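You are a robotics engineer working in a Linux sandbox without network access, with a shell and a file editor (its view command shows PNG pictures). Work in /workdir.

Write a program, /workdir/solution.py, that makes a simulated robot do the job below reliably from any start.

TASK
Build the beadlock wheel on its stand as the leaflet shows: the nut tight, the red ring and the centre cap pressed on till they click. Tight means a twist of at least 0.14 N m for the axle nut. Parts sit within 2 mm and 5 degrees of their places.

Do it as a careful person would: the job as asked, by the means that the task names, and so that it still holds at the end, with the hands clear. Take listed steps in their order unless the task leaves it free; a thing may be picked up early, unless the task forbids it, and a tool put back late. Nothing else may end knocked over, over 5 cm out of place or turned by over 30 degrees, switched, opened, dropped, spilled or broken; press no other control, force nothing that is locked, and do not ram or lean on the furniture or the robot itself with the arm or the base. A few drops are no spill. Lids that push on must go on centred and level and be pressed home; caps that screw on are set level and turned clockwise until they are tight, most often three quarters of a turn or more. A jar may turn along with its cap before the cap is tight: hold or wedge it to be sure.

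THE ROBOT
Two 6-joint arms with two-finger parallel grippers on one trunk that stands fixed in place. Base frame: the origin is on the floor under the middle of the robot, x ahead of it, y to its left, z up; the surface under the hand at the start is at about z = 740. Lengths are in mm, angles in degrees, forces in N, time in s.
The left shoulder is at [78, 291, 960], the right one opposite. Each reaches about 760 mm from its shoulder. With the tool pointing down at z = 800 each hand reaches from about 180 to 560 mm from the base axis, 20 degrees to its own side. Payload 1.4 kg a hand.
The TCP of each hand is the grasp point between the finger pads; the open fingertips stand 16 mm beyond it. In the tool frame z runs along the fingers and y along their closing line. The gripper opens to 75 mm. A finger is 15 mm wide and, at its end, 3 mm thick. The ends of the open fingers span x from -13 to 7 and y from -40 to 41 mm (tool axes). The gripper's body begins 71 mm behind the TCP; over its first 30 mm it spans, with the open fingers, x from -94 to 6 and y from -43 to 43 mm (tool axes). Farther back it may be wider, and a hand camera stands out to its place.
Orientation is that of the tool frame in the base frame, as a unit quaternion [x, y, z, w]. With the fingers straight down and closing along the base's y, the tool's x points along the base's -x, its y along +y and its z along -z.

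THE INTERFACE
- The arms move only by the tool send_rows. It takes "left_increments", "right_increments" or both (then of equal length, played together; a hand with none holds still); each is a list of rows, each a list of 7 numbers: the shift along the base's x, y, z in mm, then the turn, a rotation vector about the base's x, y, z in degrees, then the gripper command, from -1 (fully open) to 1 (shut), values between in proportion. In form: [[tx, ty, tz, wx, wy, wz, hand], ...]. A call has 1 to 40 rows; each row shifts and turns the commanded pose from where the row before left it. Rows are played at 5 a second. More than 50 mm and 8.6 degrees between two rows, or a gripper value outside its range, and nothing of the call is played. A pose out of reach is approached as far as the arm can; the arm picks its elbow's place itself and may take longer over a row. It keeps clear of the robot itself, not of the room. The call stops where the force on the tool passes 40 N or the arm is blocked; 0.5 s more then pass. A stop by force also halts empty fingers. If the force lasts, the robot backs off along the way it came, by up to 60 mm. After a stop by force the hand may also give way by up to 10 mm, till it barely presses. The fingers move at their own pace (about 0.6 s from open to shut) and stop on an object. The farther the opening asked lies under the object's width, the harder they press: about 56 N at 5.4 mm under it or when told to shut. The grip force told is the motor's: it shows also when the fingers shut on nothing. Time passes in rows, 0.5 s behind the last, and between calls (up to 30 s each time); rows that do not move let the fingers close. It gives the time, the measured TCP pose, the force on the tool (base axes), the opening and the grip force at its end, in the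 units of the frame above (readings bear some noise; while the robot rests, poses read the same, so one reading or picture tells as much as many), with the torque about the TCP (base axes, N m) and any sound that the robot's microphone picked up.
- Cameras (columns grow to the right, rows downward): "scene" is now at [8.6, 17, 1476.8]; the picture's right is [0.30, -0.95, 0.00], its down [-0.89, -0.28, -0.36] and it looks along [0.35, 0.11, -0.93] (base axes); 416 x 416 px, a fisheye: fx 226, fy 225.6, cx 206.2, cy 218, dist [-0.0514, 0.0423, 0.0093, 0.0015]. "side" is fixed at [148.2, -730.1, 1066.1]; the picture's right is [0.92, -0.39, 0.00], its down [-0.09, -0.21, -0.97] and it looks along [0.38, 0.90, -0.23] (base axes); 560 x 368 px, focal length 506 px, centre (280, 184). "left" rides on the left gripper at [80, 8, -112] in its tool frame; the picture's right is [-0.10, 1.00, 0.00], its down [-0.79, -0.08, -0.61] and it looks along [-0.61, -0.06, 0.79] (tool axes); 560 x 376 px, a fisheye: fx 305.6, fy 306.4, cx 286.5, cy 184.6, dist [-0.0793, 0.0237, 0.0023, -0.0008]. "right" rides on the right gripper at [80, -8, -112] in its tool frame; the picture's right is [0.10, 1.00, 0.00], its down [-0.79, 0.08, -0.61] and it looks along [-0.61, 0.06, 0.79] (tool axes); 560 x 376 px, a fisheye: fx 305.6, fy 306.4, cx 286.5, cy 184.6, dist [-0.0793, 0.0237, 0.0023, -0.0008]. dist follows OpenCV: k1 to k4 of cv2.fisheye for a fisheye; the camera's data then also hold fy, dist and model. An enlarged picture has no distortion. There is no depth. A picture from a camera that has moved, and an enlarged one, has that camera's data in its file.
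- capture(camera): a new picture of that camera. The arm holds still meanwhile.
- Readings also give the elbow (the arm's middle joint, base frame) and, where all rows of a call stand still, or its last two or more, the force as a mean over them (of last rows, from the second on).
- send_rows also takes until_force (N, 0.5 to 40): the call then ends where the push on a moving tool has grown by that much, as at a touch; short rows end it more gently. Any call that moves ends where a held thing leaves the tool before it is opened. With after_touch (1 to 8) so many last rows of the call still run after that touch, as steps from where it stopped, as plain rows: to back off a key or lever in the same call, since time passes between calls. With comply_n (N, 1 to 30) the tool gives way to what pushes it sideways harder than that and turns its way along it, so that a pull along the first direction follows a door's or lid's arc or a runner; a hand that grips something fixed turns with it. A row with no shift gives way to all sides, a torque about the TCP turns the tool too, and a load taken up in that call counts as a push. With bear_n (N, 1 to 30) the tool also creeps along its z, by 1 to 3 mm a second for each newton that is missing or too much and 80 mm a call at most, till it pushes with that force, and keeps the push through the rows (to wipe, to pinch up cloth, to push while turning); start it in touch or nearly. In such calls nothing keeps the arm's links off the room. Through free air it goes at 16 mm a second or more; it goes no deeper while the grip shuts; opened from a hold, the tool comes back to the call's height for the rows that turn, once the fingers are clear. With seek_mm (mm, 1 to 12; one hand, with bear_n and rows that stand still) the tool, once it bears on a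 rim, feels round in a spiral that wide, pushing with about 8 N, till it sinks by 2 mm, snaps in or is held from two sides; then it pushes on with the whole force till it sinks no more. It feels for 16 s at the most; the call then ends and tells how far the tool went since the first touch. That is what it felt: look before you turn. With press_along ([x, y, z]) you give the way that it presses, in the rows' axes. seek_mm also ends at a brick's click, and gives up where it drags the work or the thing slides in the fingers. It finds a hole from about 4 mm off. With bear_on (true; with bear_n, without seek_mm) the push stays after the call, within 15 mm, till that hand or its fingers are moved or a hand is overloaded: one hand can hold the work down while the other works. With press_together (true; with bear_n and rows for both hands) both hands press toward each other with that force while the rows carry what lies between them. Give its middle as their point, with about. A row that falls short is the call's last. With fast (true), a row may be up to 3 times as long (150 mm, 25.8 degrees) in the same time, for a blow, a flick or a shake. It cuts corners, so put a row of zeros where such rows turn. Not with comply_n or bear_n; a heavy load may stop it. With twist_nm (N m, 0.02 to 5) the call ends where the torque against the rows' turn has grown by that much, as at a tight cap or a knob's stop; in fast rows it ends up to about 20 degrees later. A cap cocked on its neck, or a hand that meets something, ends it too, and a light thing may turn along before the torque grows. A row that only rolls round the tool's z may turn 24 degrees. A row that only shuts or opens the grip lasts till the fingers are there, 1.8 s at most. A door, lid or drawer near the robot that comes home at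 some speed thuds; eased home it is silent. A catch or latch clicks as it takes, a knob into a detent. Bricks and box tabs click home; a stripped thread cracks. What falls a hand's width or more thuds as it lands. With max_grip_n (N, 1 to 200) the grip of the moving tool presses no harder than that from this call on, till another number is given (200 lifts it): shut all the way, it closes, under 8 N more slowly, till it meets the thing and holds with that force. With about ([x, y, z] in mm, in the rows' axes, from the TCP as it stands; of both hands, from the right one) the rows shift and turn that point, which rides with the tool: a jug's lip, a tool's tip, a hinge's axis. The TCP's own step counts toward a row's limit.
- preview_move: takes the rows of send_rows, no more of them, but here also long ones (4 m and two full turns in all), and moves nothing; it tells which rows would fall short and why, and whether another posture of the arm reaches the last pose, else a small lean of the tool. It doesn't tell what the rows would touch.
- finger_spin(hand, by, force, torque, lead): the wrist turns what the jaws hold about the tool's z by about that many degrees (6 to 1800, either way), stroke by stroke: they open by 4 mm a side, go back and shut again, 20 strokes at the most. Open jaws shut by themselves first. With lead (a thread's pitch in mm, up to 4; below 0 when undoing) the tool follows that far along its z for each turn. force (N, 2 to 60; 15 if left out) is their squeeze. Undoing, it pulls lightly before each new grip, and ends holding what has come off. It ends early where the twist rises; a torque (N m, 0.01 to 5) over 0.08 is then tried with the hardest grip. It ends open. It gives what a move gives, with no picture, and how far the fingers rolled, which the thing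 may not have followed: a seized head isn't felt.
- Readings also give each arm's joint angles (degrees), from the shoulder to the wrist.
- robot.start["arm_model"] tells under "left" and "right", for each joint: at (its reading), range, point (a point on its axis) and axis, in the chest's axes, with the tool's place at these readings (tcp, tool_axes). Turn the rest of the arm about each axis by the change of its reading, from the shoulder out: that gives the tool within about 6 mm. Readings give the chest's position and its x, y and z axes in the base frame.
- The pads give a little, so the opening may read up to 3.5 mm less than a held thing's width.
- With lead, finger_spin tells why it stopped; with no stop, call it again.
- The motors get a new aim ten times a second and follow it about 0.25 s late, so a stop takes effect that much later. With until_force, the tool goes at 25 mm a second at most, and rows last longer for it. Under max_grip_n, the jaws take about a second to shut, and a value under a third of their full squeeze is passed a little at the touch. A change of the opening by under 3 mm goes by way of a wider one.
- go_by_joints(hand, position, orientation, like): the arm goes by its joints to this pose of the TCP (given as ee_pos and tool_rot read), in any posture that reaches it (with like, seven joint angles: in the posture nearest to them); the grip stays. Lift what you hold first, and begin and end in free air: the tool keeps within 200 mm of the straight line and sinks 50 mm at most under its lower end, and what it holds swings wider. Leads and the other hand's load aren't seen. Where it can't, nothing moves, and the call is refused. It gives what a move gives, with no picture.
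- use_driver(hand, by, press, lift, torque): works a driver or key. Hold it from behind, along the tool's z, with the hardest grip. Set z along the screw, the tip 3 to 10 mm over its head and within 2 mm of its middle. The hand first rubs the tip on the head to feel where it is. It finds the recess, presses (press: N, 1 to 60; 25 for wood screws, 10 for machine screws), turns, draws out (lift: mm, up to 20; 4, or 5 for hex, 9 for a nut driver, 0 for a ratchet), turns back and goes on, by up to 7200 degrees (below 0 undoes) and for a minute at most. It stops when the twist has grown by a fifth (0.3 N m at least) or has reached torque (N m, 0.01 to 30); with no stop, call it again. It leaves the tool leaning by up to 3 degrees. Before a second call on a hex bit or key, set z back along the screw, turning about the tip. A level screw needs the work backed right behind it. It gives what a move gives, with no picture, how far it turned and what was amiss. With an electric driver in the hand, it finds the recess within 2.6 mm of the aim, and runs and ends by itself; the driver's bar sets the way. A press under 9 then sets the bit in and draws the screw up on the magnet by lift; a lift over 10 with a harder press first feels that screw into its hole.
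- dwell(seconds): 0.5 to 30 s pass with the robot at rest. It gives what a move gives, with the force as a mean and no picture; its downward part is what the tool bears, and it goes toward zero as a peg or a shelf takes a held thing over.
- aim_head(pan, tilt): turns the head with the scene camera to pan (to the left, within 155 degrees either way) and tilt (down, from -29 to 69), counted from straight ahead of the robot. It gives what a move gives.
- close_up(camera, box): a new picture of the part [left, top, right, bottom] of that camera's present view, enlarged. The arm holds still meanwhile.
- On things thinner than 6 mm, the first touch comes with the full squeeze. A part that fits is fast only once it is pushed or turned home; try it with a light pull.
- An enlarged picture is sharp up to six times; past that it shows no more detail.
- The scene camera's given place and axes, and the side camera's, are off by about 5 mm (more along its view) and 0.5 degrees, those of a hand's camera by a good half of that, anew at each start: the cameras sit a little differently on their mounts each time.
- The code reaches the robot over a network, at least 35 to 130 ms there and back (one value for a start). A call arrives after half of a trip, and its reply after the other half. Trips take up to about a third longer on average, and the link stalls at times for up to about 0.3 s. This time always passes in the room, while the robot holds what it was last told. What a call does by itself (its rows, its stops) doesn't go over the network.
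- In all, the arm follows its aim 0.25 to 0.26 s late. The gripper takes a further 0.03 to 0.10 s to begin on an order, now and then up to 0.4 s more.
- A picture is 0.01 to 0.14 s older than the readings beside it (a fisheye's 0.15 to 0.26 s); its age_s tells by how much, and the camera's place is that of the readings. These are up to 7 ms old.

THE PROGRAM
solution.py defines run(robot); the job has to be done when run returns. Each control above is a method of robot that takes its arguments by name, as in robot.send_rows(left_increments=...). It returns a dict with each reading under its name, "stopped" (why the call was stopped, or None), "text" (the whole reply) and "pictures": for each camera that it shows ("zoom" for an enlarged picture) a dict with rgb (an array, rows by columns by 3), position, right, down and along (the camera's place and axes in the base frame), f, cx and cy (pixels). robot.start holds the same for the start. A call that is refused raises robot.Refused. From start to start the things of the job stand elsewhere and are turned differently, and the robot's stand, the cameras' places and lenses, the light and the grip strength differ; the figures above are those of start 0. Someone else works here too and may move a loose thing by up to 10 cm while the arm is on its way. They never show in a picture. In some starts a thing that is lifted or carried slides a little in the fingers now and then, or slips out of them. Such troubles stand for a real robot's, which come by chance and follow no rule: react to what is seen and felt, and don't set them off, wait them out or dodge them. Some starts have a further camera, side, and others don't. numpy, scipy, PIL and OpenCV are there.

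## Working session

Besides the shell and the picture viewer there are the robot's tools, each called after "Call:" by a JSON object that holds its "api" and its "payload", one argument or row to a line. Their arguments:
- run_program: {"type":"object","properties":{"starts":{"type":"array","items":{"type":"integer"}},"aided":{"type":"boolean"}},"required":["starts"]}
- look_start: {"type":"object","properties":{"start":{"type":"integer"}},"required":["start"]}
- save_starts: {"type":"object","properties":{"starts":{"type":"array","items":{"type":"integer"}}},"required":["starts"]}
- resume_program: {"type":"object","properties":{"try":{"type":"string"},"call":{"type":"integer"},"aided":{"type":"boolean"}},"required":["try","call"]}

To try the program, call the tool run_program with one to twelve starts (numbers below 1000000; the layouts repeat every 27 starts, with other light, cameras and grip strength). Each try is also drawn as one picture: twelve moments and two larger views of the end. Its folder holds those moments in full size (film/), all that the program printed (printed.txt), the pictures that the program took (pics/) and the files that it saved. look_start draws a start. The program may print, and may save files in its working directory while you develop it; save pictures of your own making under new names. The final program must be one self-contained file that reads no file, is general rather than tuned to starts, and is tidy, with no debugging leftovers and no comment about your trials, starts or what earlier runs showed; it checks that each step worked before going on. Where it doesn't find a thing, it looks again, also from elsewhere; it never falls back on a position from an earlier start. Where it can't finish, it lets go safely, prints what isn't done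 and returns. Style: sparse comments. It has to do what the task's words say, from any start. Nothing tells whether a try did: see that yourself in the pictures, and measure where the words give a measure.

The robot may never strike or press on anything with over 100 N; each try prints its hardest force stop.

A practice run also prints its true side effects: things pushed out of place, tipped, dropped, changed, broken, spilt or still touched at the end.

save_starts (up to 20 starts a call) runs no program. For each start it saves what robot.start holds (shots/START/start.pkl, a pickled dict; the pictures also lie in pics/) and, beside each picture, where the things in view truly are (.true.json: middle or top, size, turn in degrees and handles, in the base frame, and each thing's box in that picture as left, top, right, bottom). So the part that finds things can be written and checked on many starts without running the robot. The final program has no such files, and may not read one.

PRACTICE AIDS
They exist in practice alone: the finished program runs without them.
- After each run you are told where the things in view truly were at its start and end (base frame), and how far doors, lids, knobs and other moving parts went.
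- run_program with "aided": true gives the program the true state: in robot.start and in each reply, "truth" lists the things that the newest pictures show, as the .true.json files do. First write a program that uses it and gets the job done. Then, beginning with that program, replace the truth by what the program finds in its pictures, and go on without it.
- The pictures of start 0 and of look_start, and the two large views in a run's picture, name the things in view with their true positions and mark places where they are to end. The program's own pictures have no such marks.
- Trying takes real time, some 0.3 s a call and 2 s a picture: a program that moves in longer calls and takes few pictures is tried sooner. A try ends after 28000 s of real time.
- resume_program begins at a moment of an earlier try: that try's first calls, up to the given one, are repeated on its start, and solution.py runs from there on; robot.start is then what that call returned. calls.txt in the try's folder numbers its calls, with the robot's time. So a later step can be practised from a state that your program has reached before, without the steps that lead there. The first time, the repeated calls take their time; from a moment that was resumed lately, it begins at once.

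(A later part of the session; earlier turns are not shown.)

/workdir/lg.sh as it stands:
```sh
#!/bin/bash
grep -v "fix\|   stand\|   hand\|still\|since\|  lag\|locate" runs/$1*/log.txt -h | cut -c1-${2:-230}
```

```bash
cd /workdir; ./lg.sh 044_start179 140 | grep -n -A40 '===== nut' | head -90; ls runs | tail -15
```

```text
144:===== nut 0.0 ('sim 553 real 1443 cpu 211', {'send_rows': (180, 445), 'aim_head': (1, 1), 'capture': (1, 2), 'close_up': (167, 427)})
145-plan 9.87 left [-64.67   0.  ]
146-plan 8.61 left [-64.58   0.  ]
147-above [ 3.44 -0.77  1.68  0.14 -0.55  0.42] 3.91
148-above [ 0.52 -0.14 -0.28 -0.19 -0.48 -0.35] 0.61
149-down [ 0.23 -0.39  0.68 -0.23  0.06 -0.3 ] [0.4 0.4 2.3]
150-gap 18.7 20 [-0.16 -0.24  0.44 -0.2   0.17 -0.29] [ 1.1  0.2 -0.5]
151-   grip [ 0.36 -0.04 -0.   -0.   -0.24 -0.03] 0.56
152- rehearse [1.91 0.43 0.15] 0.65
153- rehearse [0.73 0.56 0.84] 0.5
154- try [-0.23  0.05 71.54] 0.87 [2.6 1.2 5.9] 
155- wiggle [-0.34 -0.23 71.3 ] 1.14 [2.2 2.3 6.2] 
156-on stack [[59.97 66.42 68.33 70.01 70.74 76.9  81.06]
157- [ 0.18  0.11  0.1   0.13  0.12  0.11  0.09]]
158-placed [-0.03 -0.21 59.97] 0.03 0.87 0.18
159-look round [377.91 420.34 740.  ] None 0.0
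160-look round [340.31 420.3  740.  ] [426.21 368.21 740.  ] 0.01
161-look round [470.31 421.44 740.  ] None 0.0
162-look round [341.46 290.3  740.  ] [332.62 367.2  740.  ] 0.02
163-look round [339.16 550.29 740.  ] None 0.0
164-look round [471.45 291.45 740.  ] [559.29 253.67 740.  ] 0.03
165-look round [469.16 551.44 740.  ] None 0.0
166-look round [210.32 419.15 740.  ] None 0.0
167-look round [211.46 289.16 740.  ] None 0.0
168-look round [209.17 549.15 740.  ] None 0.0
169-look round [342.6  160.31 740.  ] [388.45  70.   740.  ] 0.03
170-look round [472.6  161.45 740.  ] None 0.0
171-look round [338.02 680.29 740.  ] None 0.0
172-look round [468.01 681.43 740.  ] None 0.0
173-look round [208.02 679.14 740.  ] None 0.0
174-look round [212.61 159.16 740.  ] None 0.0
175-MISHAP Trouble('the nut is nowhere to be seen')
176-RECOVER [377.91 420.34 740.12] 74.3
177-on stack [[63.32 67.78 68.23 68.7  75.76 76.36 79.93]
178- [ 0.14  0.12  0.13  0.13  0.08  0.07  0.1 ]]
179-placed [ 0.21 -0.05 63.32] -0.09 0.61 0.14
180-look round [377.91 420.34 740.  ] None 0.0
181-look round [340.31 420.3  740.  ] None 0.0
182-look round [470.31 421.44 740.  ] None 0.0
183-look round [341.46 290.3  740.  ] [332.62 367.11 740.  ] 0.02
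184-look round [339.16 550.29 740.  ] None 0.0
042_start159
042_start164
042_start165
044_start143
044_start152
044_start170
044_start179
044_start180
044_start184
044_start187
044_start194
044_start5004
044_start5005
044_start5007
044_start5019
```

```bash
cd /workdir; for d in runs/04[0-4]_* runs/03[6-9]_*; do [ -f $d/log.txt ] && echo "$d: $(awk '/===== nut/{f=1} /===== (red )?ring/{f=0} f' $d/log.txt | grep -E '^ (try|wiggle|deeper)|^placed|^felt' | head -6 | awk '{$1=$1};1' | tr '\n' '|' | cut -c1-250)"; done
```

```text
runs/040_start54: 
runs/041_start108: try [-0.61 -0.27 67.51] 0.56 [-0.5 -0.5 2.3]|placed [-0.1 0.4 67.36] 0.32 0.89 0.61|placed [-0.48 0.13 63.66] -0.07 0.25 0.6|
runs/041_start109: try [ 0.7 -0.42 70.76] 0.95 [-0.1 -0.4 1.9]|placed [-0.05 0.3 67.02] 0.17 0.69 0.63|
runs/041_start110: try [-0.03 -0.15 67.12] 0.32 [ 0.4 -0.9 2.2]|placed [ 0.32 -0.33 66.47] 0.06 0.6 0.7|
runs/041_start111: try [-0.23 0.65 67.56] 0.54 [-0.3 -0.3 3.5]|placed [ 0.69 0.01 66.95] 0.03 0.13 0.65|
runs/041_start112: try [-0.46 0.13 67.34] 0.57 [-1.5 0.9 3.8]|placed [ 0.26 0.16 67.5 ] -0.09 0.32 0.55|
runs/041_start114: try [-0.35 -0.13 67.47] 0.51 [ 1.9 -0.4 5. ]|placed [ 0.41 0.24 67.05] -0.1 0.3 0.57|
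runs/041_start115: try [-0.17 -0.08 67.26] 0.78 [ 0.4 -0.3 4.7]|placed [ 0.23 0.27 67.15] -0.33 0.74 0.58|
runs/041_start119: try [-0.26 -0.06 67.15] 0.31 [0. 0.3 2.8]|placed [ 0.25 0.24 66.92] -0.24 0.47 0.59|
runs/041_start122: try [ 0.39 -0.76 67.5 ] 0.79 [ 0.9 -0.6 4. ]|placed [ 0.58 -0.13 66.63] 0.4 1.0 0.57|
runs/041_start124: try [-0.48 -0.04 67.45] 0.52 [ 0. -1. 3.3]|placed [ 0.27 0.43 66.79] -0.12 0.47 0.62|
runs/041_start127: try [-0.02 -0.99 67.49] 0.85 [0.1 0.6 3.3]|placed [ 0.16 0.35 67.32] 0.23 0.65 0.54|
runs/041_start129: try [-0.28 -0.03 67.31] 0.55 [1.1 0.8 4. ]|placed [ 0.24 0.21 66.9 ] 0.06 0.23 0.67|
runs/042_start137: try [-0.15 0.16 67.19] 0.64 [-0.5 -1.2 3.2]|placed [ 0.69 -0.19 65.82] 0.04 0.53 0.66|
runs/042_start138: try [-0.33 -0.47 67.36] 0.42 [-0.1 -2.3 4.8]|placed [ 0.09 -0.62 67.19] 0.01 0.22 0.62|
runs/042_start140: try [-0.11 0.02 67.16] 0.73 [ 0.3 -0.6 3.9]|placed [ 0.25 0.45 67.59] -0.12 0.18 0.58|
runs/042_start143: 
runs/042_start145: try [-0.29 -0.17 67.37] 0.28 [ 0.6 -1.4 3.5]|placed [ 0.22 -0.31 66.96] -0.03 0.46 0.58|
runs/042_start149: try [-0.37 -0.29 67.71] 0.33 [-1.2 -0.6 3.5]|placed [-0.14 0.65 67.54] 0.18 0.44 0.56|
runs/042_start152: 
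runs/042_start153: try [ 0.08 -0.37 67. ] 0.57 [0.3 0.5 3.3]|placed [ 0.28 0.03 66.98] -0.2 0.55 0.63|
runs/042_start156: try [-0.14 0.44 67.02] 0.8 [0. 0.2 3.4]|placed [ 0.14 0.6 67.01] -0.11 0.24 0.57|
runs/042_start159: try [-0.21 0.21 67.15] 0.74 [0.8 0.4 1.9]|placed [ 0.18 -0.12 67.07] 0.11 0.45 0.63|
runs/042_start164: try [-0.33 -0.68 71.94] 0.28 [-0.3 0.6 3.5]|wiggle [ 0.14 -0.05 67.43] 0.38 [2.8 0.7 4.9]|placed [ 0.12 0.32 67.25] -0.32 1.07 0.51|
runs/042_start165: try [-0.37 0.33 67.65] 0.5 [-0.8 0. 3.2]|placed [ 0.41 -0.31 66.76] 0.02 0.34 0.59|
runs/044_start143: try [-0.67 -0.41 69.97] 0.09 [0.6 1.5 2.6]|placed [-0.12 0.23 66.8 ] -0.21 0.65 0.66|
runs/044_start152: try [-0.28 0.55 70.34] 0.25 [-0.1 0.3 2.2]|placed [ 0.58 0.53 66.39] -0.34 0.5 0.62|
runs/044_start170: try [-0.28 -0.01 67.2 ] 0.37 [-1.7 0. 2.7]|placed [-0.09 0.45 67.1 ] -0.06 0.55 0.65|
runs/044_start179: try [-0.23 0.05 71.54] 0.87 [2.6 1.2 5.9]|wiggle [-0.34 -0.23 71.3 ] 1.14 [2.2 2.3 6.2]|placed [-0.03 -0.21 59.97] 0.03 0.87 0.18|placed [ 0.21 -0.05 63.32] -0.09 0.61 0.14|placed [ 0.28 -0.09 63.17] 0.01 0.1 0.13|placed [ 0.26 -0.11 63.42] -0.02 0.1
runs/044_start180: try [-0.76 -0.55 68.93] 0.63 [-0.3 0.5 2.4]|placed [ 0.19 0.37 66.93] -0.26 0.57 0.55|placed [ 0.13 0.31 61.63] -0.1 0.49 0.54|
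runs/044_start184: try [-0.14 -0.64 67.63] 0.63 [0.9 0. 4.1]|placed [ 0.07 0.64 66.42] -0.01 0.39 0.65|
runs/044_start187: try [ 0.51 0.16 67.02] 0.58 [-0.4 -1.8 3.2]|placed [ 0.58 0.31 67. ] 0.29 0.6 0.63|
runs/044_start194: try [-0.24 -0.19 67.11] 0.44 [-1.5 0.7 2.6]|placed [ 0.43 0.12 66.8 ] -0.06 0.08 0.64|
runs/044_start5004: try [-0.91 1.38 73.56] 0.94 [ 0.6 -0.8 6.8]|wiggle [-0.92 2.39 73.73] 0.92 [ 0.2 -0.4 8. ]|try [ 0.46 -1.41 71.88] 0.92 [-0.8 -0.5 4.2]|wiggle [-0.05 -1.83 67.92] 1.97 [0.9 1. 6.6]|placed [-0.01 0.28 67.58] 0.35 0.91 0.52|
runs/044_start5005: try [-0. -0.48 66.85] 0.96 [-0.4 -1.4 3.6]|placed [ 0.11 -0.36 66.8 ] -0.06 0.29 0.54|
runs/044_start5007: try [ 0.87 0.18 67.18] 0.12 [-1.8 0.1 1.7]|placed [ 0.45 0.14 66.85] -0.09 0.14 0.63|
runs/044_start5019: try [ 0.05 -0.47 67.03] 1.01 [0.6 0. 3.7]|placed [ 0.04 -0.31 67.07] -0.1 0.21 0.5|
runs/037_start54: 
runs/038_start54: 
runs/039_start54: 
```

```bash
cd /workdir; cat parts.py plan.py
```

```text
def upright_edges(flats, z0, z1):
    return np.vstack([segment(c, c + [0, 0, z1 - z0]) for c in hex_corners(flats, z0)])


def plate_edges(x, y, z):
    return np.vstack([segment([s * x, 6 - y, z], [s * x, y - 6, z], 3) for s in (-1, 1)]
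                     + [segment([6 - x, s * y, z], [x - 6, s * y, z], 3) for s in (-1, 1)])


HUB = Shape([(3.3, 0), (11, 0), (11, 2.5), (7, 2.5), (7, 35.5), (3.3, 35.5)],
            [(11.1, 0.1), (10.8, 2.3), (3.5, 35.5)], [((11, 0), (11, 2.3))],
            np.vstack([hexagon(13.5, 35.3), hexagon(14, 2.7), upright_edges(14, 3, 35)]), sixfold=True, hex_above=2.5)
BACK = Shape([(7.5, 0), (28, 0), (28, 4), (25.6, 4), (25.6, 9), (23.9, 11), (21.9, 11), (21.9, 13.5), (20.4, 15), (7.5, 15)],
             [(28, 0.3), (28, 3.8), (25.6, 9), (23.9, 11), (21.9, 13.5), (20.4, 15)], [((28, 0), (28, 4))],
             np.vstack([hexagon(14.4, 15), six_holes(14, 3.5, 15, 30)]), sixfold=True)
TYRE = Shape([(25.8, 3), (38, 0), (49, 5), (53, 14), (53, 30), (49, 39), (38, 44), (25.8, 41)], [(25.8, 41), (25.8, 3)])
BRASS = Shape([(22.2, 0), (25.35, 0), (25.35, 26), (22.2, 26)],
              [(25.3, 0.7), (25.3, 25.1), (22.2, 25.1), (22.2, 0.7)], [((25.35, 0.7), (25.35, 25))])
FRONT = Shape([(7.5, 0), (20.4, 0), (21.9, 1.5), (21.9, 12), (25.6, 14), (25.6, 17), (28, 17), (28, 21), (21.7, 21), (21.7, 23.9),
               (20.6, 25), (19.4, 25), (18.3, 18), (7.5, 18)],
              [(21.9, 1.5), (25.6, 14), (28, 17.3), (27.8, 20.4), (21.7, 23.9), (19.4, 25), (18.3, 18)], [((21.9, 1.5), (21.9, 11))],
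              np.vstack([hexagon(14.4, 18), six_holes(14, 3.5, 18, 30)]), sixfold=True)
NUT = Shape([(3, 0), (10, 0), (10, 11.2), (9.2, 12), (6, 12), (6, 15.9), (4.9, 17), (3, 17)],
            [(9.8, 0.6), (9.6, 11.6), (6, 15.9), (3.4, 17)], [((9.9, 0.6), (9.9, 11.2)), ((6, 12), (6, 15.9))])
RING = Shape([(22.3, 0), (29, 0), (29, 6.2), (28.2, 7), (23.1, 7), (22.3, 6.2)],
             [(29, 0.8), (29, 6.2), (22.3, 6.2), (22.3, 0.8)], [((29, 0.8), (29, 6.2))])
CAP = Shape([(0, 0), (9.5, 0), (9.5, 8.7), (7.4, 11), (0, 11)], [(9.5, 0.3), (9.5, 8.7), (7.4, 11)], [((9.5, 0.3), (9.5, 8.7))])
AXLE = Shape([(0, 12), (9, 12), (9, 24.5), (3, 25), (3, 71.6), (1.7, 73), (0, 73)],
             [(9, 12.5), (8.8, 24.5), (1.8, 72.8)], [((9, 13), (9, 24.3)), ((3, 25), (3, 71.5))])
STAND = Shape(AXLE.section, AXLE.rings, AXLE.walls, np.vstack([plate_edges(52.95, 59.8, 12), plate_edges(54.4, 61.35, 11.45)]))

FINGER_OUTLINE = np.array([(8.6, 6.2, -16.4), (8.3, 5.7, -13.3), (5.55, 2.8, 14.5), (5.4, 1.9, 15.8), (5.55, 0, 14.5),
                           (-3.2, 0, 15), (-6.7, 0, 13.3), (-17.7, 0, 0.8)])
FINGER = np.array([(15.5, -6, 5.5, 2.5), (13, -8, 5.6, 3), (1, -17.7, 7, 4.5), (-14, -28, 8.4, 6), (-28, -36, 9.7, 12),
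                   (-42, -44, 11.5, 18), (-50, -55, 12, 22), (-71, -94, 12, 22)])  # z, x from, x to, thickness

NAMES = {HUB: "hub", BACK: "back rim half", TYRE: "tyre", BRASS: "brass ring", FRONT: "front rim half",
         NUT: "nut", RING: "red ring", CAP: "cap"}
SKINS = {HUB: [(5.2, 35.5), (2, 26), (2, 15)], BACK: [(9.5, 15), (19, 15)], TYRE: [(33, 43), (44, 42)], BRASS: [(23.8, 26)],
         FRONT: [(25, 21), (9.5, 18)], NUT: [(8, 12), (7, 8)], RING: [(23.8, 7), (27.6, 7)], CAP: [(4, 11)], STAND: [(30, 12), (45, 12)]}


TRAVEL = TABLE + 135
SHOULDER_PLATE = np.array([164.0, 435, 868])
SIDE_WALL, LINK_RADIUS = 375, 45


class Pinch:
    """A grip across a part: its width there, the opening before it, the heights of the fingertips and of the contact."""

    def __init__(self, width, opening, low, bite, feel=False):
        self.width, self.opening, self.low, self.bite, self.feel = width, opening, low, bite, feel
        self.leans, self.mounting = {0: 0.8, 10: 0.5, 20: 1.5, 30: 4, 40: 6, 45: 8, 50: 9, 52: 10, -20: 5, -30: 7}, (0, 10, 20, 30)

    def tool(self, foot, heading, lean):
        edge = [(x, 0, z) for z, x, _, _ in FINGER[:5]] + [(x, 0, z) for z, _, x, _ in FINGER[4::-1]]
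        pad = np.array(edge) @ tool_axes(0, lean).T
        level = pad[:, 2].min() + self.bite - self.low
        cuts = [a[0] + (b - a)[0] * (level - a[2]) / (b - a)[2] for a, b in zip(pad, np.roll(pad, 1, 0)) if (a[2] < level) != (b[2] < level)]
        middle = min(np.mean(cuts), min(cuts) + 9)
        return Pose(foot, turn([0, 0, heading])) @ Pose([-middle, 0, self.bite - level], tool_axes(0, lean))

    def slope(self, tool):
        return UP


class WallPinch:
    """A slanting grip on the tyre's wall: one finger on the bore's edge, the other off the table under the shoulder."""

    width, opening, low, feel = 43, 58, 0, True
    leans = mounting = {45: 0.3, -45: 0.3, 40: 0, -40: 0}

    def slope(self, tool):
        return UP - 0.6 * tool.R[:, 2] * [1, 1, 0]

    def tool(self, foot, heading, lean):
        c, s = np.cos(np.radians(lean)), abs(np.sin(np.radians(lean)))
        r, z = np.array([53, 2.5 * s]) + self.opening / 2 * np.array([-c, s]) + 15.5 * np.array([s, c])
        return Pose(foot, turn([0, 0, heading])) @ Pose([-3.5, -np.sign(lean) * r, z], turn([lean, 0, 0]) @ tool_axes(0, 0))


def hand_points(gap):
    """Points on the fingers, and on the gripper's body, wrist, camera and line of sight, in the tool's frame."""
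    fingers = [(x, s * (gap / 2 + y), z) for z, x0, x1, t in FINGER for x in np.linspace(x0, x1, 4) for y in (0, t) for s in (-1, 1)]
    body = [(x, y * wide, z) for x in np.linspace(-94, 10, 6) for y in np.linspace(-1, 1, 5) for wide, z in ((44, -71), (66, -101))]
    wrist = [(-45 + 42 * np.cos(a), 42 * np.sin(a), z) for a in np.arange(8) * np.pi / 4 for z in (-130, -170, -210)]
    lens = [(80, 0, -112) + turn([0, -38, 0]) @ c for c in itertools.product((-15, 0, 15), (-23, 0, 23), (-28, 4))]
    boom = [(x, 0, -100 - x / 3) for x in (25, 45, 65)]
    sight = [(80 * t, 0, -112 * t) for t in (0.7, 0.8, 0.9)]
    return np.array(fingers, float), np.array(body + wrist + lens + boom + sight, float)


def off_plate(pts):
    return np.max(np.c_[pts[:, 0], np.abs(pts[:, 1]), pts[:, 2]] - SHOULDER_PLATE, axis=1)


class Room:
    """What the hands must keep off."""

    def __init__(self):
        self.layout, self.stand, self.places, self.built = None, None, {}, []

    def stacked(self):
        return [(AXLE, self.stand)] + [(shape, self.stand @ at) for shape, at in self.built]

    def stack(self):
        return Group([(STAND, Pose([0, 0, 0])), *self.built])

    def may_hold(self, shape, point):
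        """Whether a part could stand at a point: between the table's edge and the leaflet, and off the other things."""
        taken = [(self.stand.p, 55)] + [(pose.p, other.radius) for other, pose in self.places.items() if other is not shape]
        return -212 < self.layout.local(point)[0] < 180 and all(
            np.linalg.norm((point - p)[:2]) > r + min(shape.radius, 25) - 6 for p, r in taken)

    def distance(self, pts, without=()):
        z, found = pts[:, 2], [off_plate(pts)]
        on_stand = np.abs(self.stand.local(pts))
        found.append(np.max(on_stand - [55, 62, 12], axis=1))
        for shape, pose in [*self.places.items(), *self.stacked()]:
            if shape not in without and not (AXLE in without and pose.p[2] > TABLE + 5):
                found.append(np.maximum(np.hypot(*(pts - pose.p).T[:2]) - shape.radius, z - pose.p[2] - shape.height))
        return np.min(found, axis=0)

    def free_spots(self, shape, arm):
        """Places on the mat where a part can be put down, handiest first."""
        spots = self.layout.at([(x, y, 0) for x in range(-150, 51, 25) for y in range(-175, 176, 25)])
        room = self.distance(spots + 5 * UP, (shape,)) - shape.radius
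        cost = np.abs(np.linalg.norm((spots - arm.kin.pts[0])[:, :2], axis=1) - 420) - 3 * np.minimum(room, 50)
        return [spots[i] for i in np.argsort(cost) if room[i] > 22 and spots[i, 0] > 275]

    def off_wall(self, pts):
        return SIDE_WALL - self.layout.local(pts)[:, 1].max()

    def clearance(self, tool, gap, without=()):
        fingers, body = (tool.at(pts) for pts in hand_points(gap))
        off_leaflet = (145 - self.layout.local(body) @ [0.8, 0, -0.6]).min()
        return min(self.distance(fingers, without).min() + 3, self.distance(body).min() - 4, body[:, 2].min() - TABLE - 4,
                   off_leaflet, self.off_wall(body))


def posture(arm, tool):
    """Joint angles for a pose, and a cost that grows as they near their limits."""
    out = tool.p[:2] - arm.kin.pts[0, :2]
    if np.linalg.norm(out) > 740:
        return None, np.inf
    bearing = np.degrees(np.arctan2(out[1], out[0]))
    seed = arm.kin.q0 + [0, 10, 0, 0, 0, 0]
    here = arm.kin.forward(seed)[0].p[:2] - arm.kin.pts[0, :2]
    seed[0] += (bearing - np.degrees(np.arctan2(here[1], here[0]))) * arm.kin.axes[0, 2]
    seed[5] = 0
    q = arm.cal.joints(tool, seed, 2)
    if q is None:
        return None, np.inf
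    margin = np.minimum(q - arm.kin.lim[:, 0], arm.kin.lim[:, 1] - q)
    return (q, np.exp(([0, 0, 24, 0, 0, 0] - margin) / [10, 10, 18, 6, 10, 14]).sum() * 6) if margin.min() > 3 else (None, np.inf)


def aloft(tool):
    return tool.shifted(UP * max(TRAVEL - tool.p[2], 0))


def pose_cost(arm, room, tool, gap, without):
    """How awkward it is to come down on a pose from the travelling height."""
    strain, free = 0.0, np.inf
    for pose in (tool, aloft(tool)):
        q, cost = posture(arm, pose)
        if q is None:
            return np.inf
        told, joints, _ = arm.kin.forward(q)
        strain = max(strain, cost)
        free = min(free, room.clearance(pose, gap, without), off_plate(told.at(np.vstack(hand_points(gap)))).min() - 6,
                   room.off_wall(joints[2:] + pose.p - told.p) - LINK_RADIUS)
        if free < 2:
            return np.inf
    return strain + 15 * np.exp(-free / 5)


def sixths(angle):
    return (angle + 30) % 60 - 30


def best_landing(arm, room, held, gap, foot, yaw=None):
    """The cost and the yaw of the best way to set a held part upright on a spot; `yaw` is asked up to sixths of a turn."""
    ahead = (Pose([0, 0, 0], tool_axes(arm.bearing(foot), 0)) @ held).yaw
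    yaws = ahead + np.arange(-120, 121, 20) if yaw is None else ahead + sixths(yaw - ahead) + np.arange(-120, 121, 60)
    best = (np.inf, None)
    for y in sorted(yaws, key=lambda y: abs(y - ahead)):
        if abs(y - ahead) / 60 < best[0]:
            tool = Pose(foot, turn([0, 0, y])) @ held.inv()
            best = min(best, (abs(y - ahead) / 60 + pose_cost(arm, room, tool, gap, (AXLE,)), y), key=lambda b: b[0])
    return best


def grips(arms, shape, leans, place):
    """The ways to take a part, cheapest first by their lean and twist: cost, arm, heading and lean."""
    ways = []
    for arm, (lean, cost) in itertools.product(arms, leans.items()):
        bearing = arm.bearing(place.p)
        twists = np.arange(-120, 121, 15) if cost < 6 else np.arange(-60, 61, 5)
        if shape is HUB:
            twists = sixths(place.yaw - bearing) + np.arange(-120, 121, 60)
        ways += [(cost + abs(twist) / 60, arm, bearing + twist, lean) for twist in twists]
    return sorted(ways, key=lambda way: way[0])


def best_grip(arms, room, shape, grip, leans, place, onward, failed=()):
    """The best way to take a part; onward(arm, held) is the cost of what follows."""
    best, later = (np.inf, None, None, None), {}
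    for cost, arm, heading, lean in grips(arms, shape, {lean: grip.leans[lean] for lean in leans}, place):
        if cost >= best[0]:
            break
        cost += 3 * sum(way[0] is arm and abs(way[1] - heading) < 25 and abs(way[2] - lean) < 8 for way in failed)
        tool = grip.tool(place.p, heading, lean)
        alike = arm, lean, round(sixths(place.yaw - heading)) * shape.sixfold
        if cost + later.get(alike, 0) < best[0]:
            without = (shape, AXLE) if place.p[2] > TABLE + 5 else (shape,)
            cost += pose_cost(arm, room, tool, grip.opening, without)
            if cost < best[0] and shape is TYRE:
                if pose_cost(arm, room, tool.shifted(70 * grip.slope(tool)), grip.opening, without) == np.inf:
                    continue
            if cost < best[0] and alike not in later:
                later[alike] = onward(arm, tool.inv() @ place)
            best = min(best, (cost + later.get(alike, 0), arm, heading, lean), key=lambda b: b[0])
    return best
```

```bash
cd /workdir; head -70 runs/044_start194/log.txt | cut -c1-170; for d in runs/044_* runs/042_*; do echo $d $(grep -c '   fix' $d/log.txt) $(grep '   fix' $d/log.txt | sed 's/.*\] \([0-9]*\) \[.*/\1/' | awk '$1>45' | tr '\n' ' ') anchors: $(grep '^anchor' $d/log.txt | awk '{print $NF}' | tr '\n' ' '); done
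```

```text
survey -45.0 [552.52  44.72 740.  ] -45.45 0.57
    [337.26 -65.57 740.  ] 0.84
    [425.36 -42.76 740.  ] 0.75
    [683.68 140.91 740.  ] 0.54
    [595.13 271.81 740.  ] 0.69
    [499.94 -79.06 740.  ] 0.59
    [416.36  73.05 740.  ] 0.72
    [664.47   6.51 740.  ] 0.8
    [502.84 241.71 740.  ] 0.42
fingers [0.94 1.57 4.17] 0.89
anchor [ 6.56  1.04 -8.92  2.29  1.75  0.4 ] [-5.2  -0.97 -0.  ] -45.94 0.42
fingers [ 2.22 -3.41 -0.84] 0.92
anchor [ 6.04  5.97  2.09 -3.33  2.38 -3.94] [ 5.67 -5.7   0.  ] -45.44 0.54
===== hub 0.0 ('sim 41 real 145 cpu 22', {'send_rows': (7, 25), 'aim_head': (1, 1), 'capture': (1, 2), 'close_up': (14, 28)})
plan 7.08 left [-6.45 30.  ]
   fix [ 0.97  8.04  5.44 -2.56 -0.42 -1.44] 95 [0.31 0.4  0.45]
   fix [ 1.27  7.66  5.66 -2.44 -0.38 -1.45] 95 [0.17 0.19 0.27]
WEAK FIX 2.79
   locate [503.35 238.15 740.  ] 56.22 0.29 True
   fix [-1.99  8.02  4.76 -2.54 -0.49 -0.51] 64 [0.76 0.58 0.63]
   fix [-1.56  7.58  5.39 -2.41 -0.31 -0.6 ] 66 [0.39 0.24 0.29]
   fix [ -4.31 -21.53  -8.4   23.84  -9.54  11.51] 7810 [0.86 0.87 0.62]
WEAK FIX 2.79
look round [502.84 241.71 740.  ] [507.42 240.68 740.  ] 0.48
   locate [507.66 240.85 740.  ] 52.99 0.31 True
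plan 6.32 left [-7.01 30.  ]
   fix [ 1.1   7.33  5.69 -2.33 -0.44 -1.3 ] 67 [0.34 0.43 0.44]
   fix [ 1.23  6.95  5.99 -2.21 -0.39 -1.28] 66 [0.18 0.19 0.26]
WEAK FIX 2.83
   locate [503.07 238.29 740.  ] 51.84 0.29 True
   fix [-1.69  7.86  5.72 -2.5  -0.37 -0.52] 59 [0.83 0.64 0.67]
   fix [-1.54  7.47  5.89 -2.44 -0.3  -0.54] 63 [0.39 0.23 0.28]
   fix [  6.7  -32.49   8.44  22.02  -8.64  11.55] 5994 [1.   0.89 0.68]
WEAK FIX 2.75
look round [507.66 240.85 740.  ] [507.36 240.66 740.  ] 0.47
   locate [507.45 240.66 740.  ] 53.51 0.31 True
plan 6.34 left [-6.49 30.  ]
   fix [ 1.27  7.43  6.07 -2.5  -0.26 -1.38] 75 [0.29 0.38 0.42]
   fix [ 1.59  7.14  6.48 -2.38 -0.17 -1.38] 75 [0.17 0.19 0.25]
WEAK FIX 2.83
   locate [503.42 238.22 740.  ] 116.22 0.27 True
   fix [-1.58  7.74  5.74 -2.52 -0.44 -0.41] 59 [0.74 0.57 0.66]
   fix [-1.48  7.49  5.91 -2.48 -0.4  -0.45] 62 [0.37 0.22 0.28]
   fix [  5.53 -33.83  -4.75  23.6   -9.76  11.21] 6637 [0.9  0.85 0.58]
WEAK FIX 2.76
look round [507.45 240.66 740.  ] [506.61 240.62 740.  ] 0.47
   locate [507.13 240.78 740.  ] -5.34 0.31 True
plan 6.36 left [-5.34 30.  ]
   fix [ 0.97  7.03  6.08 -2.44 -0.32 -1.32] 70 [0.3  0.41 0.44]
   fix [ 1.14  6.7   6.33 -2.35 -0.28 -1.32] 71 [0.17 0.19 0.26]
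WEAK FIX 2.85
   locate [503.46 238.44 740.  ] -3.62 0.28 True
   fix [-2.27  7.62  5.38 -2.53 -0.43 -0.52] 58 [0.81 0.63 0.63]
   fix [-1.93  7.29  5.69 -2.46 -0.33 -0.56] 62 [0.4  0.24 0.3 ]
   fix [  6.05 -31.86   9.23  21.77  -8.57  11.55] 5800 [0.96 0.9  0.71]
WEAK FIX 2.76
look round [507.13 240.78 740.  ] [507.52 240.86 740.  ] 0.46
   locate [507.85 240.99 740.  ] -5.18 0.31 True
plan 6.35 left [-5.18 30.  ]
   fix [ 0.95  7.33  5.69 -2.44 -0.38 -1.43] 72 [0.3  0.39 0.42]
   fix [ 1.26  6.87  6.16 -2.29 -0.28 -1.42] 70 [0.16 0.19 0.25]
WEAK FIX 2.84
   locate [503.62 238.22 740.  ] -4.07 0.28 True
   fix [-1.77  6.68  5.72 -2.35 -0.34 -0.65] 54 [0.78 0.56 0.59]
   fix [-1.41  6.39  5.85 -2.3  -0.27 -0.67] 56 [0.38 0.24 0.29]
   fix [  2.83 -36.19   3.41  23.    -9.19  11.06] 6258 [0.76 0.92 0.71]
WEAK FIX 2.75
look round [507.85 240.99 740.  ] [507.45 241.43 740.  ] 0.48
   locate [507.8  241.54 740.  ] -6.7 0.32 True
plan 6.33 left [-6.7 30. ]
runs/044_start143 124 anchors: 0.58 0.73
runs/044_start152 100 56 anchors: 0.56 0.59
runs/044_start170 90 anchors: 0.58 0.7
runs/044_start179 147 48 anchors: 0.51 0.33 0.59
runs/044_start180 86 83 anchors: 0.64 0.61
runs/044_start184 99 235 92 126 478 anchors: 0.53 0.54
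runs/044_start187 95 1543 462 320 183 anchors: 0.58 0.61
runs/044_start194 209 95 95 64 66 7810 67 66 59 63 5994 75 75 59 62 6637 70 71 58 62 5800 72 70 54 56 6258 74 75 60 60 6475 77 77 58 60 5616 75 75 59 62 5892 77 77 61 60 5869 72 71 62 64 5665 51 52 51 64 67 50 51 51 48 49 51 72 73 6576 74 75 2351 104 85 104 106 88 70 72 53 60 65 5833 50 61 63 5802 82 88 91 88 89 85 91 91 92 93 79 92 92 93 96 96 98 102 96 93 101 107 111 113 98 51 50 54 55 53 834 anchors: 0.42 0.54
runs/044_start5004 100 anchors: 0.49 0.46
runs/044_start5005 90 81 125 192 181 anchors: 0.58 0.56
runs/044_start5007 98 anchors: 0.71 0.62
runs/044_start5019 86 547 anchors: 0.59 0.61
runs/042_start137 91 290 141 1200 950 anchors: 0.69 0.62
runs/042_start138 80 623 891 1811 870 990 172 anchors: 0.62 0.49
runs/042_start140 70 1492 72 127 52 223 anchors: 0.65 0.53
runs/042_start143 1 anchors: 0.57 0.73
runs/042_start145 84 66 239 200 185 anchors: 0.61 0.6
runs/042_start149 88 175 131 anchors: 0.58 0.68
runs/042_start152 0 anchors: 0.51
runs/042_start153 66 anchors: 0.66 0.55
runs/042_start156 85 77 190 184 anchors: 0.66 0.62
runs/042_start159 85 162 137 149 153 1194 anchors: 0.68 0.6
runs/042_start164 91 261 anchors: 0.57 0.52
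runs/042_start165 128 309 169 247 142 218 384 anchors: 0.52 0.49
```

```bash
cd /workdir; cat base.py grid.py
```

```text
import contextlib
import copy
import itertools

import numpy as np
import cv2
from scipy.spatial.transform import Rotation as Rot

UP = np.array([0.0, 0.0, 1.0])
TABLE = 740.0


def unit(v):
    return np.asarray(v, float) / np.linalg.norm(v)


def turn(vec_deg):
    return cv2.Rodrigues(np.radians(np.asarray(vec_deg, float)))[0]


def turn_of(matrix):
    return Rot.from_matrix(matrix).as_rotvec(degrees=True)


def tool_axes(heading, lean):
    """Fingers down, leaning out by `lean` toward `heading`, closing across it."""
    return turn([0, 0, heading]) @ turn([0, -lean, 0]) @ np.diag([-1.0, 1.0, -1.0])


class Pose:
    def __init__(self, p, R=None):
        self.p = np.array(p, float)
        self.R = np.eye(3) if R is None else np.array(R, float)

    def __matmul__(self, other):
        return Pose(self.p + self.R @ other.p, self.R @ other.R)

    def inv(self):
        return Pose(-self.R.T @ self.p, self.R.T)

    def at(self, pts):
        return np.asarray(pts, float) @ self.R.T + self.p

    def local(self, pts):
        return (np.asarray(pts, float) - self.p) @ self.R

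    def shifted(self, d):
        return Pose(self.p + d, self.R)

    def turned(self, vec_deg, about):
        S = turn(vec_deg)
        return Pose(about + S @ (self.p - about), S @ self.R)

    def to(self, other):
        """The shift and the turn that lead to another pose."""
        return np.r_[other.p - self.p, turn_of(other.R @ self.R.T)]

    def plus(self, step):
        return Pose(self.p + step[:3], turn(step[3:]) @ self.R)

    @property
    def tilt(self):
        return np.degrees(np.arccos(np.clip(self.R[2, 2], -1, 1)))

    @property
    def yaw(self):
        return np.degrees(np.arctan2(self.R[1, 0] - self.R[0, 1], self.R[0, 0] + self.R[1, 1]))


class Cam:
    def __init__(self, pic):
        self.rgb = pic.get("rgb")
        self.p = np.array(pic["position"], float)
        u, _, vt = np.linalg.svd(np.array([pic["right"], pic["down"], pic["along"]], float).T)
        self.R = u @ vt
        self.f = np.array([pic["f"], pic.get("fy", pic["f"])], float)
        self.c = np.array([pic["cx"], pic["cy"]], float)
        self.k = np.array(pic["dist"], float) if pic.get("model") == "fisheye" else None

    def pixels(self, pts):
        v = (np.asarray(pts, float) - self.p) @ self.R
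        if self.k is None:
            return v[..., :2] / v[..., 2:] * self.f + self.c
        r = np.hypot(v[..., 0], v[..., 1]) + 1e-9
        t = np.arctan2(r, v[..., 2])
        t = t * (1 + sum(k * t ** (2 * i + 2) for i, k in enumerate(self.k)))
        return v[..., :2] * (t / r)[..., None] * self.f + self.c

    def rays(self, uv):
        m = (np.asarray(uv, float) - self.c) / self.f
        if self.k is None:
            v = np.concatenate([m, np.ones_like(m[..., :1])], -1)
        else:
            ts = np.linspace(0, 1.4, 300)
            r = np.linalg.norm(m, axis=-1, keepdims=True) + 1e-9
            t = np.interp(r, ts * (1 + sum(k * ts ** (2 * i + 2) for i, k in enumerate(self.k))), ts)
            v = np.concatenate([m / r * np.sin(t), np.cos(t)], -1)
        return v / np.linalg.norm(v, axis=-1, keepdims=True) @ self.R.T

    def on_plane(self, uv, z):
        d = self.rays(uv)
        return self.p + d * ((z - self.p[2]) / np.minimum(d[..., 2:], -1e-3))

    def placed(self, pose):
        other = copy.copy(self)
        other.p, other.R = pose.p, pose.R
        return other

    @property
    def pose(self):
        return Pose(self.p, self.R)


class Kinematics:
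    def __init__(self, model, chest):
        keep = [0, 1, 3, 4, 5, 6]
        self.q0 = np.array(model["at"], float)[keep]
        self.lim = np.array(model["range"], float)[keep]
        self.lim[2, 0] = 16
        self.pts = np.array(model["point"], float)[keep] + chest
        self.axes = np.array([unit(a) for a in np.array(model["axis"], float)[keep]])
        self.tcp = np.array(model["tcp"], float) + chest
        u, _, vt = np.linalg.svd(np.array(model["tool_axes"], float).T)
        self.R0 = u @ vt

    def forward(self, q):
        """The tool's pose, and a point and the direction of each joint's axis."""
        R, t = np.eye(3), np.zeros(3)
        pts, axes = [], []
        for a, p, d in zip(self.axes, self.pts, np.radians(q - self.q0)):
            pts.append(R @ p + t)
            axes.append(R @ a)
            S = cv2.Rodrigues(a * d)[0]
            t = R @ (p - S @ p) + t
            R = R @ S
        return Pose(R @ self.tcp + t, R @ self.R0), np.array(pts), np.array(axes)

    def inverse(self, goal, q):
        q, last = np.array(q, float), np.inf
        for i in range(50):
            now, pts, axes = self.forward(q)
            e = np.r_[goal.p - now.p, 200 * cv2.Rodrigues(goal.R @ now.R.T)[0].ravel()]
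            miss = np.linalg.norm(e)
            if miss < 0.02:
                return q
            if i > 8 and miss > 0.98 * last:
                break
            last = miss
            J = np.c_[np.cross(axes, now.p - pts), 200 * axes].T
            dq = np.degrees(np.linalg.solve(J.T @ J + 30 * np.eye(6), J.T @ e))
            q = np.clip(q + dq * min(1, 30 / np.abs(dq).max()), *self.lim.T)
        return None


PITCH = 20.0


def ridge_points(cam, sigma=1.0):
    """Sub-pixel points of thin pale lines on a grey-blue ground: their rays and the normals of their planes of sight."""
    rgb = cam.rgb.astype(np.float32)
    g = cv2.GaussianBlur(np.log(rgb.mean(2) + 12), (0, 0), sigma)
    gy, gx = np.gradient(g)
    gxy, gxx = np.gradient(gx)
    gyy = np.gradient(gy, axis=0)
    half = np.hypot((gxx - gyy) / 2, gxy)
    low, high = (gxx + gyy) / 2 - half, (gxx + gyy) / 2 + half
    soft = cv2.GaussianBlur(g, (0, 0), 1.5)
    sy, sx = np.gradient(soft)
    sxy, sxx = np.gradient(sx)
    syy = np.gradient(sy, axis=0)
    a, b = cv2.GaussianBlur((sxx - syy) * half, (0, 0), 2), cv2.GaussianBlur(2 * sxy * half, (0, 0), 2)
    ang = 0.5 * np.arctan2(b, a) + np.pi / 2
    nx, ny = np.cos(ang), np.sin(ang)
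    t = -(gx * nx + gy * ny) / np.minimum(low, -1e-6)
    ground = (cv2.medianBlur(cam.rgb, 9).astype(np.float32) + 1) * np.exp(-cam.tint).astype(np.float32)
    spread = cv2.morphologyEx(np.log(ground.mean(2) + 12), cv2.MORPH_GRADIENT, np.ones((9, 9), np.uint8))
    ok = (np.abs(t) < 0.55) & (low < -0.0035) & (np.abs(high) < -0.6 * low) & (spread < 0.3)
    ok &= (ground[..., 2] > 1.03 * ground[..., 0]) & (ground[..., 2] < 1.45 * ground[..., 0]) & (ground.mean(2) > 22)
    ok[:4] = ok[-4:] = ok[:, :4] = ok[:, -4:] = False
    _, labels, stats, _ = cv2.connectedComponentsWithStats(ok.astype(np.uint8))
    ok &= (np.maximum(stats[:, 2], stats[:, 3]) >= 7)[labels]
    v, u = np.nonzero(ok)
    uv = np.c_[u + t[ok] * nx[ok], v + t[ok] * ny[ok]]
    along = np.c_[-ny[ok], nx[ok]]
    rays = cam.rays(uv) @ cam.R
    normals = np.cross(rays, cam.rays(uv + along) @ cam.R)
    return rays, normals / np.linalg.norm(normals, axis=1, keepdims=True), uv


def grid_pose(cam, mat, covered, loose=8.0):
    """The camera's pose by the mat's grid, good up to whole squares, and its covariance."""
    rays, normals, uv = ridge_points(cam)
    p, R = mat.local(cam.p), mat.R.T @ cam.R
    keep = ((rays @ R.T)[:, 2] < -0.2) & ~covered[uv[:, 1].astype(int), uv[:, 0].astype(int)]
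    rays, normals = rays[keep], normals[keep]
    if len(rays) < 200:
        return None
    for width in np.radians([loose, loose, 6, 5, 4, 3, 3, 2.5, 2.5, 2, 2, 2]):
        n, d = normals @ R.T, rays @ R.T
        off = np.abs(n[:, :2]) / np.sqrt(1 - d[:, :2] ** 2 + 1e-6)
        axis = off.argmin(1)
        w = np.exp(-0.5 * (off.min(1) / width) ** 2)
        e = np.eye(3)[axis]
        J = np.cross(n, e)
        step = np.linalg.solve((J.T * w) @ J + 2 * np.eye(3), -(J.T * w) @ (n * e).sum(1))
        R = turn(np.degrees(step)) @ R
    keep = off.min(1) < np.radians(9)
    rays, across = rays[keep], 1 - axis[keep]
    idx = np.arange(len(rays))
    if min((across == 0).sum(), (across == 1).sum()) < 60:
        return None
    best = (-1,)
    pick = idx[:: max(1, len(idx) // 1200)]
    heights = p[2] + np.arange(-16, 16.1, 0.8)
    for tilt in itertools.product((-1.2, -0.6, 0, 0.6, 1.2), (-1.2, -0.6, 0, 0.6, 1.2), (-0.6, 0, 0.6)):
        d = rays[pick] @ (turn(tilt) @ R).T
        s = d[np.arange(len(pick)), across[pick]] / -d[:, 2]
        waves = np.exp(2j * np.pi / PITCH * np.outer(heights, s).astype(np.float32))
        sums = np.stack([waves[:, across[pick] == k].sum(1) for k in (0, 1)], 1)
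        i = np.abs(sums).sum(1).argmax()
        if np.abs(sums[i]).sum() > best[0]:
            best = (np.abs(sums[i]).sum(), tilt, heights[i], -np.angle(sums[i]) / (2 * np.pi) * PITCH)
    R = turn(best[1]) @ R
    p = np.r_[p[:2] + (best[3] - p[:2] + PITCH / 2) % PITCH - PITCH / 2, best[2]]
    e = np.eye(3)[across]
    for width in (5, 4, 3, 2, 1.5, 1.2, 1, 0.8, 0.7, 0.6, 0.6):
        d = rays @ R.T
        reach = p[2] / -d[:, 2]
        s = p[across] + reach * d[idx, across]
        res = (s + PITCH / 2) % PITCH - PITCH / 2
        slope = e - np.outer(d[idx, across] / d[:, 2], UP)
        size = reach * np.linalg.norm(slope, axis=1) / cam.f[0]
        J = np.c_[slope, np.cross(d, slope) * reach[:, None]] / size[:, None]
        res = res / size
        w = np.exp(-0.5 * (res / width) ** 2) * (size < 2.5)
        H = (J.T * w) @ J + 1e-3 * np.eye(6)
        step = np.linalg.solve(H, -(J.T * w) @ res)
        p, R = p + step[:3], turn(np.degrees(step[3:])) @ R
    good = (np.abs(res) < 0.8) & (size < 2.5)
    if good.sum() < max(150, 0.45 * (size < 2.5).sum()):
        return None
    p[:2] -= np.round((p - mat.local(cam.p))[:2] / PITCH) * PITCH
    axes = np.kron(np.diag([1, np.degrees(1)]), mat.R)
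    return mat @ Pose(p, R), 4 * axes @ np.linalg.inv(H) @ axes.T
```

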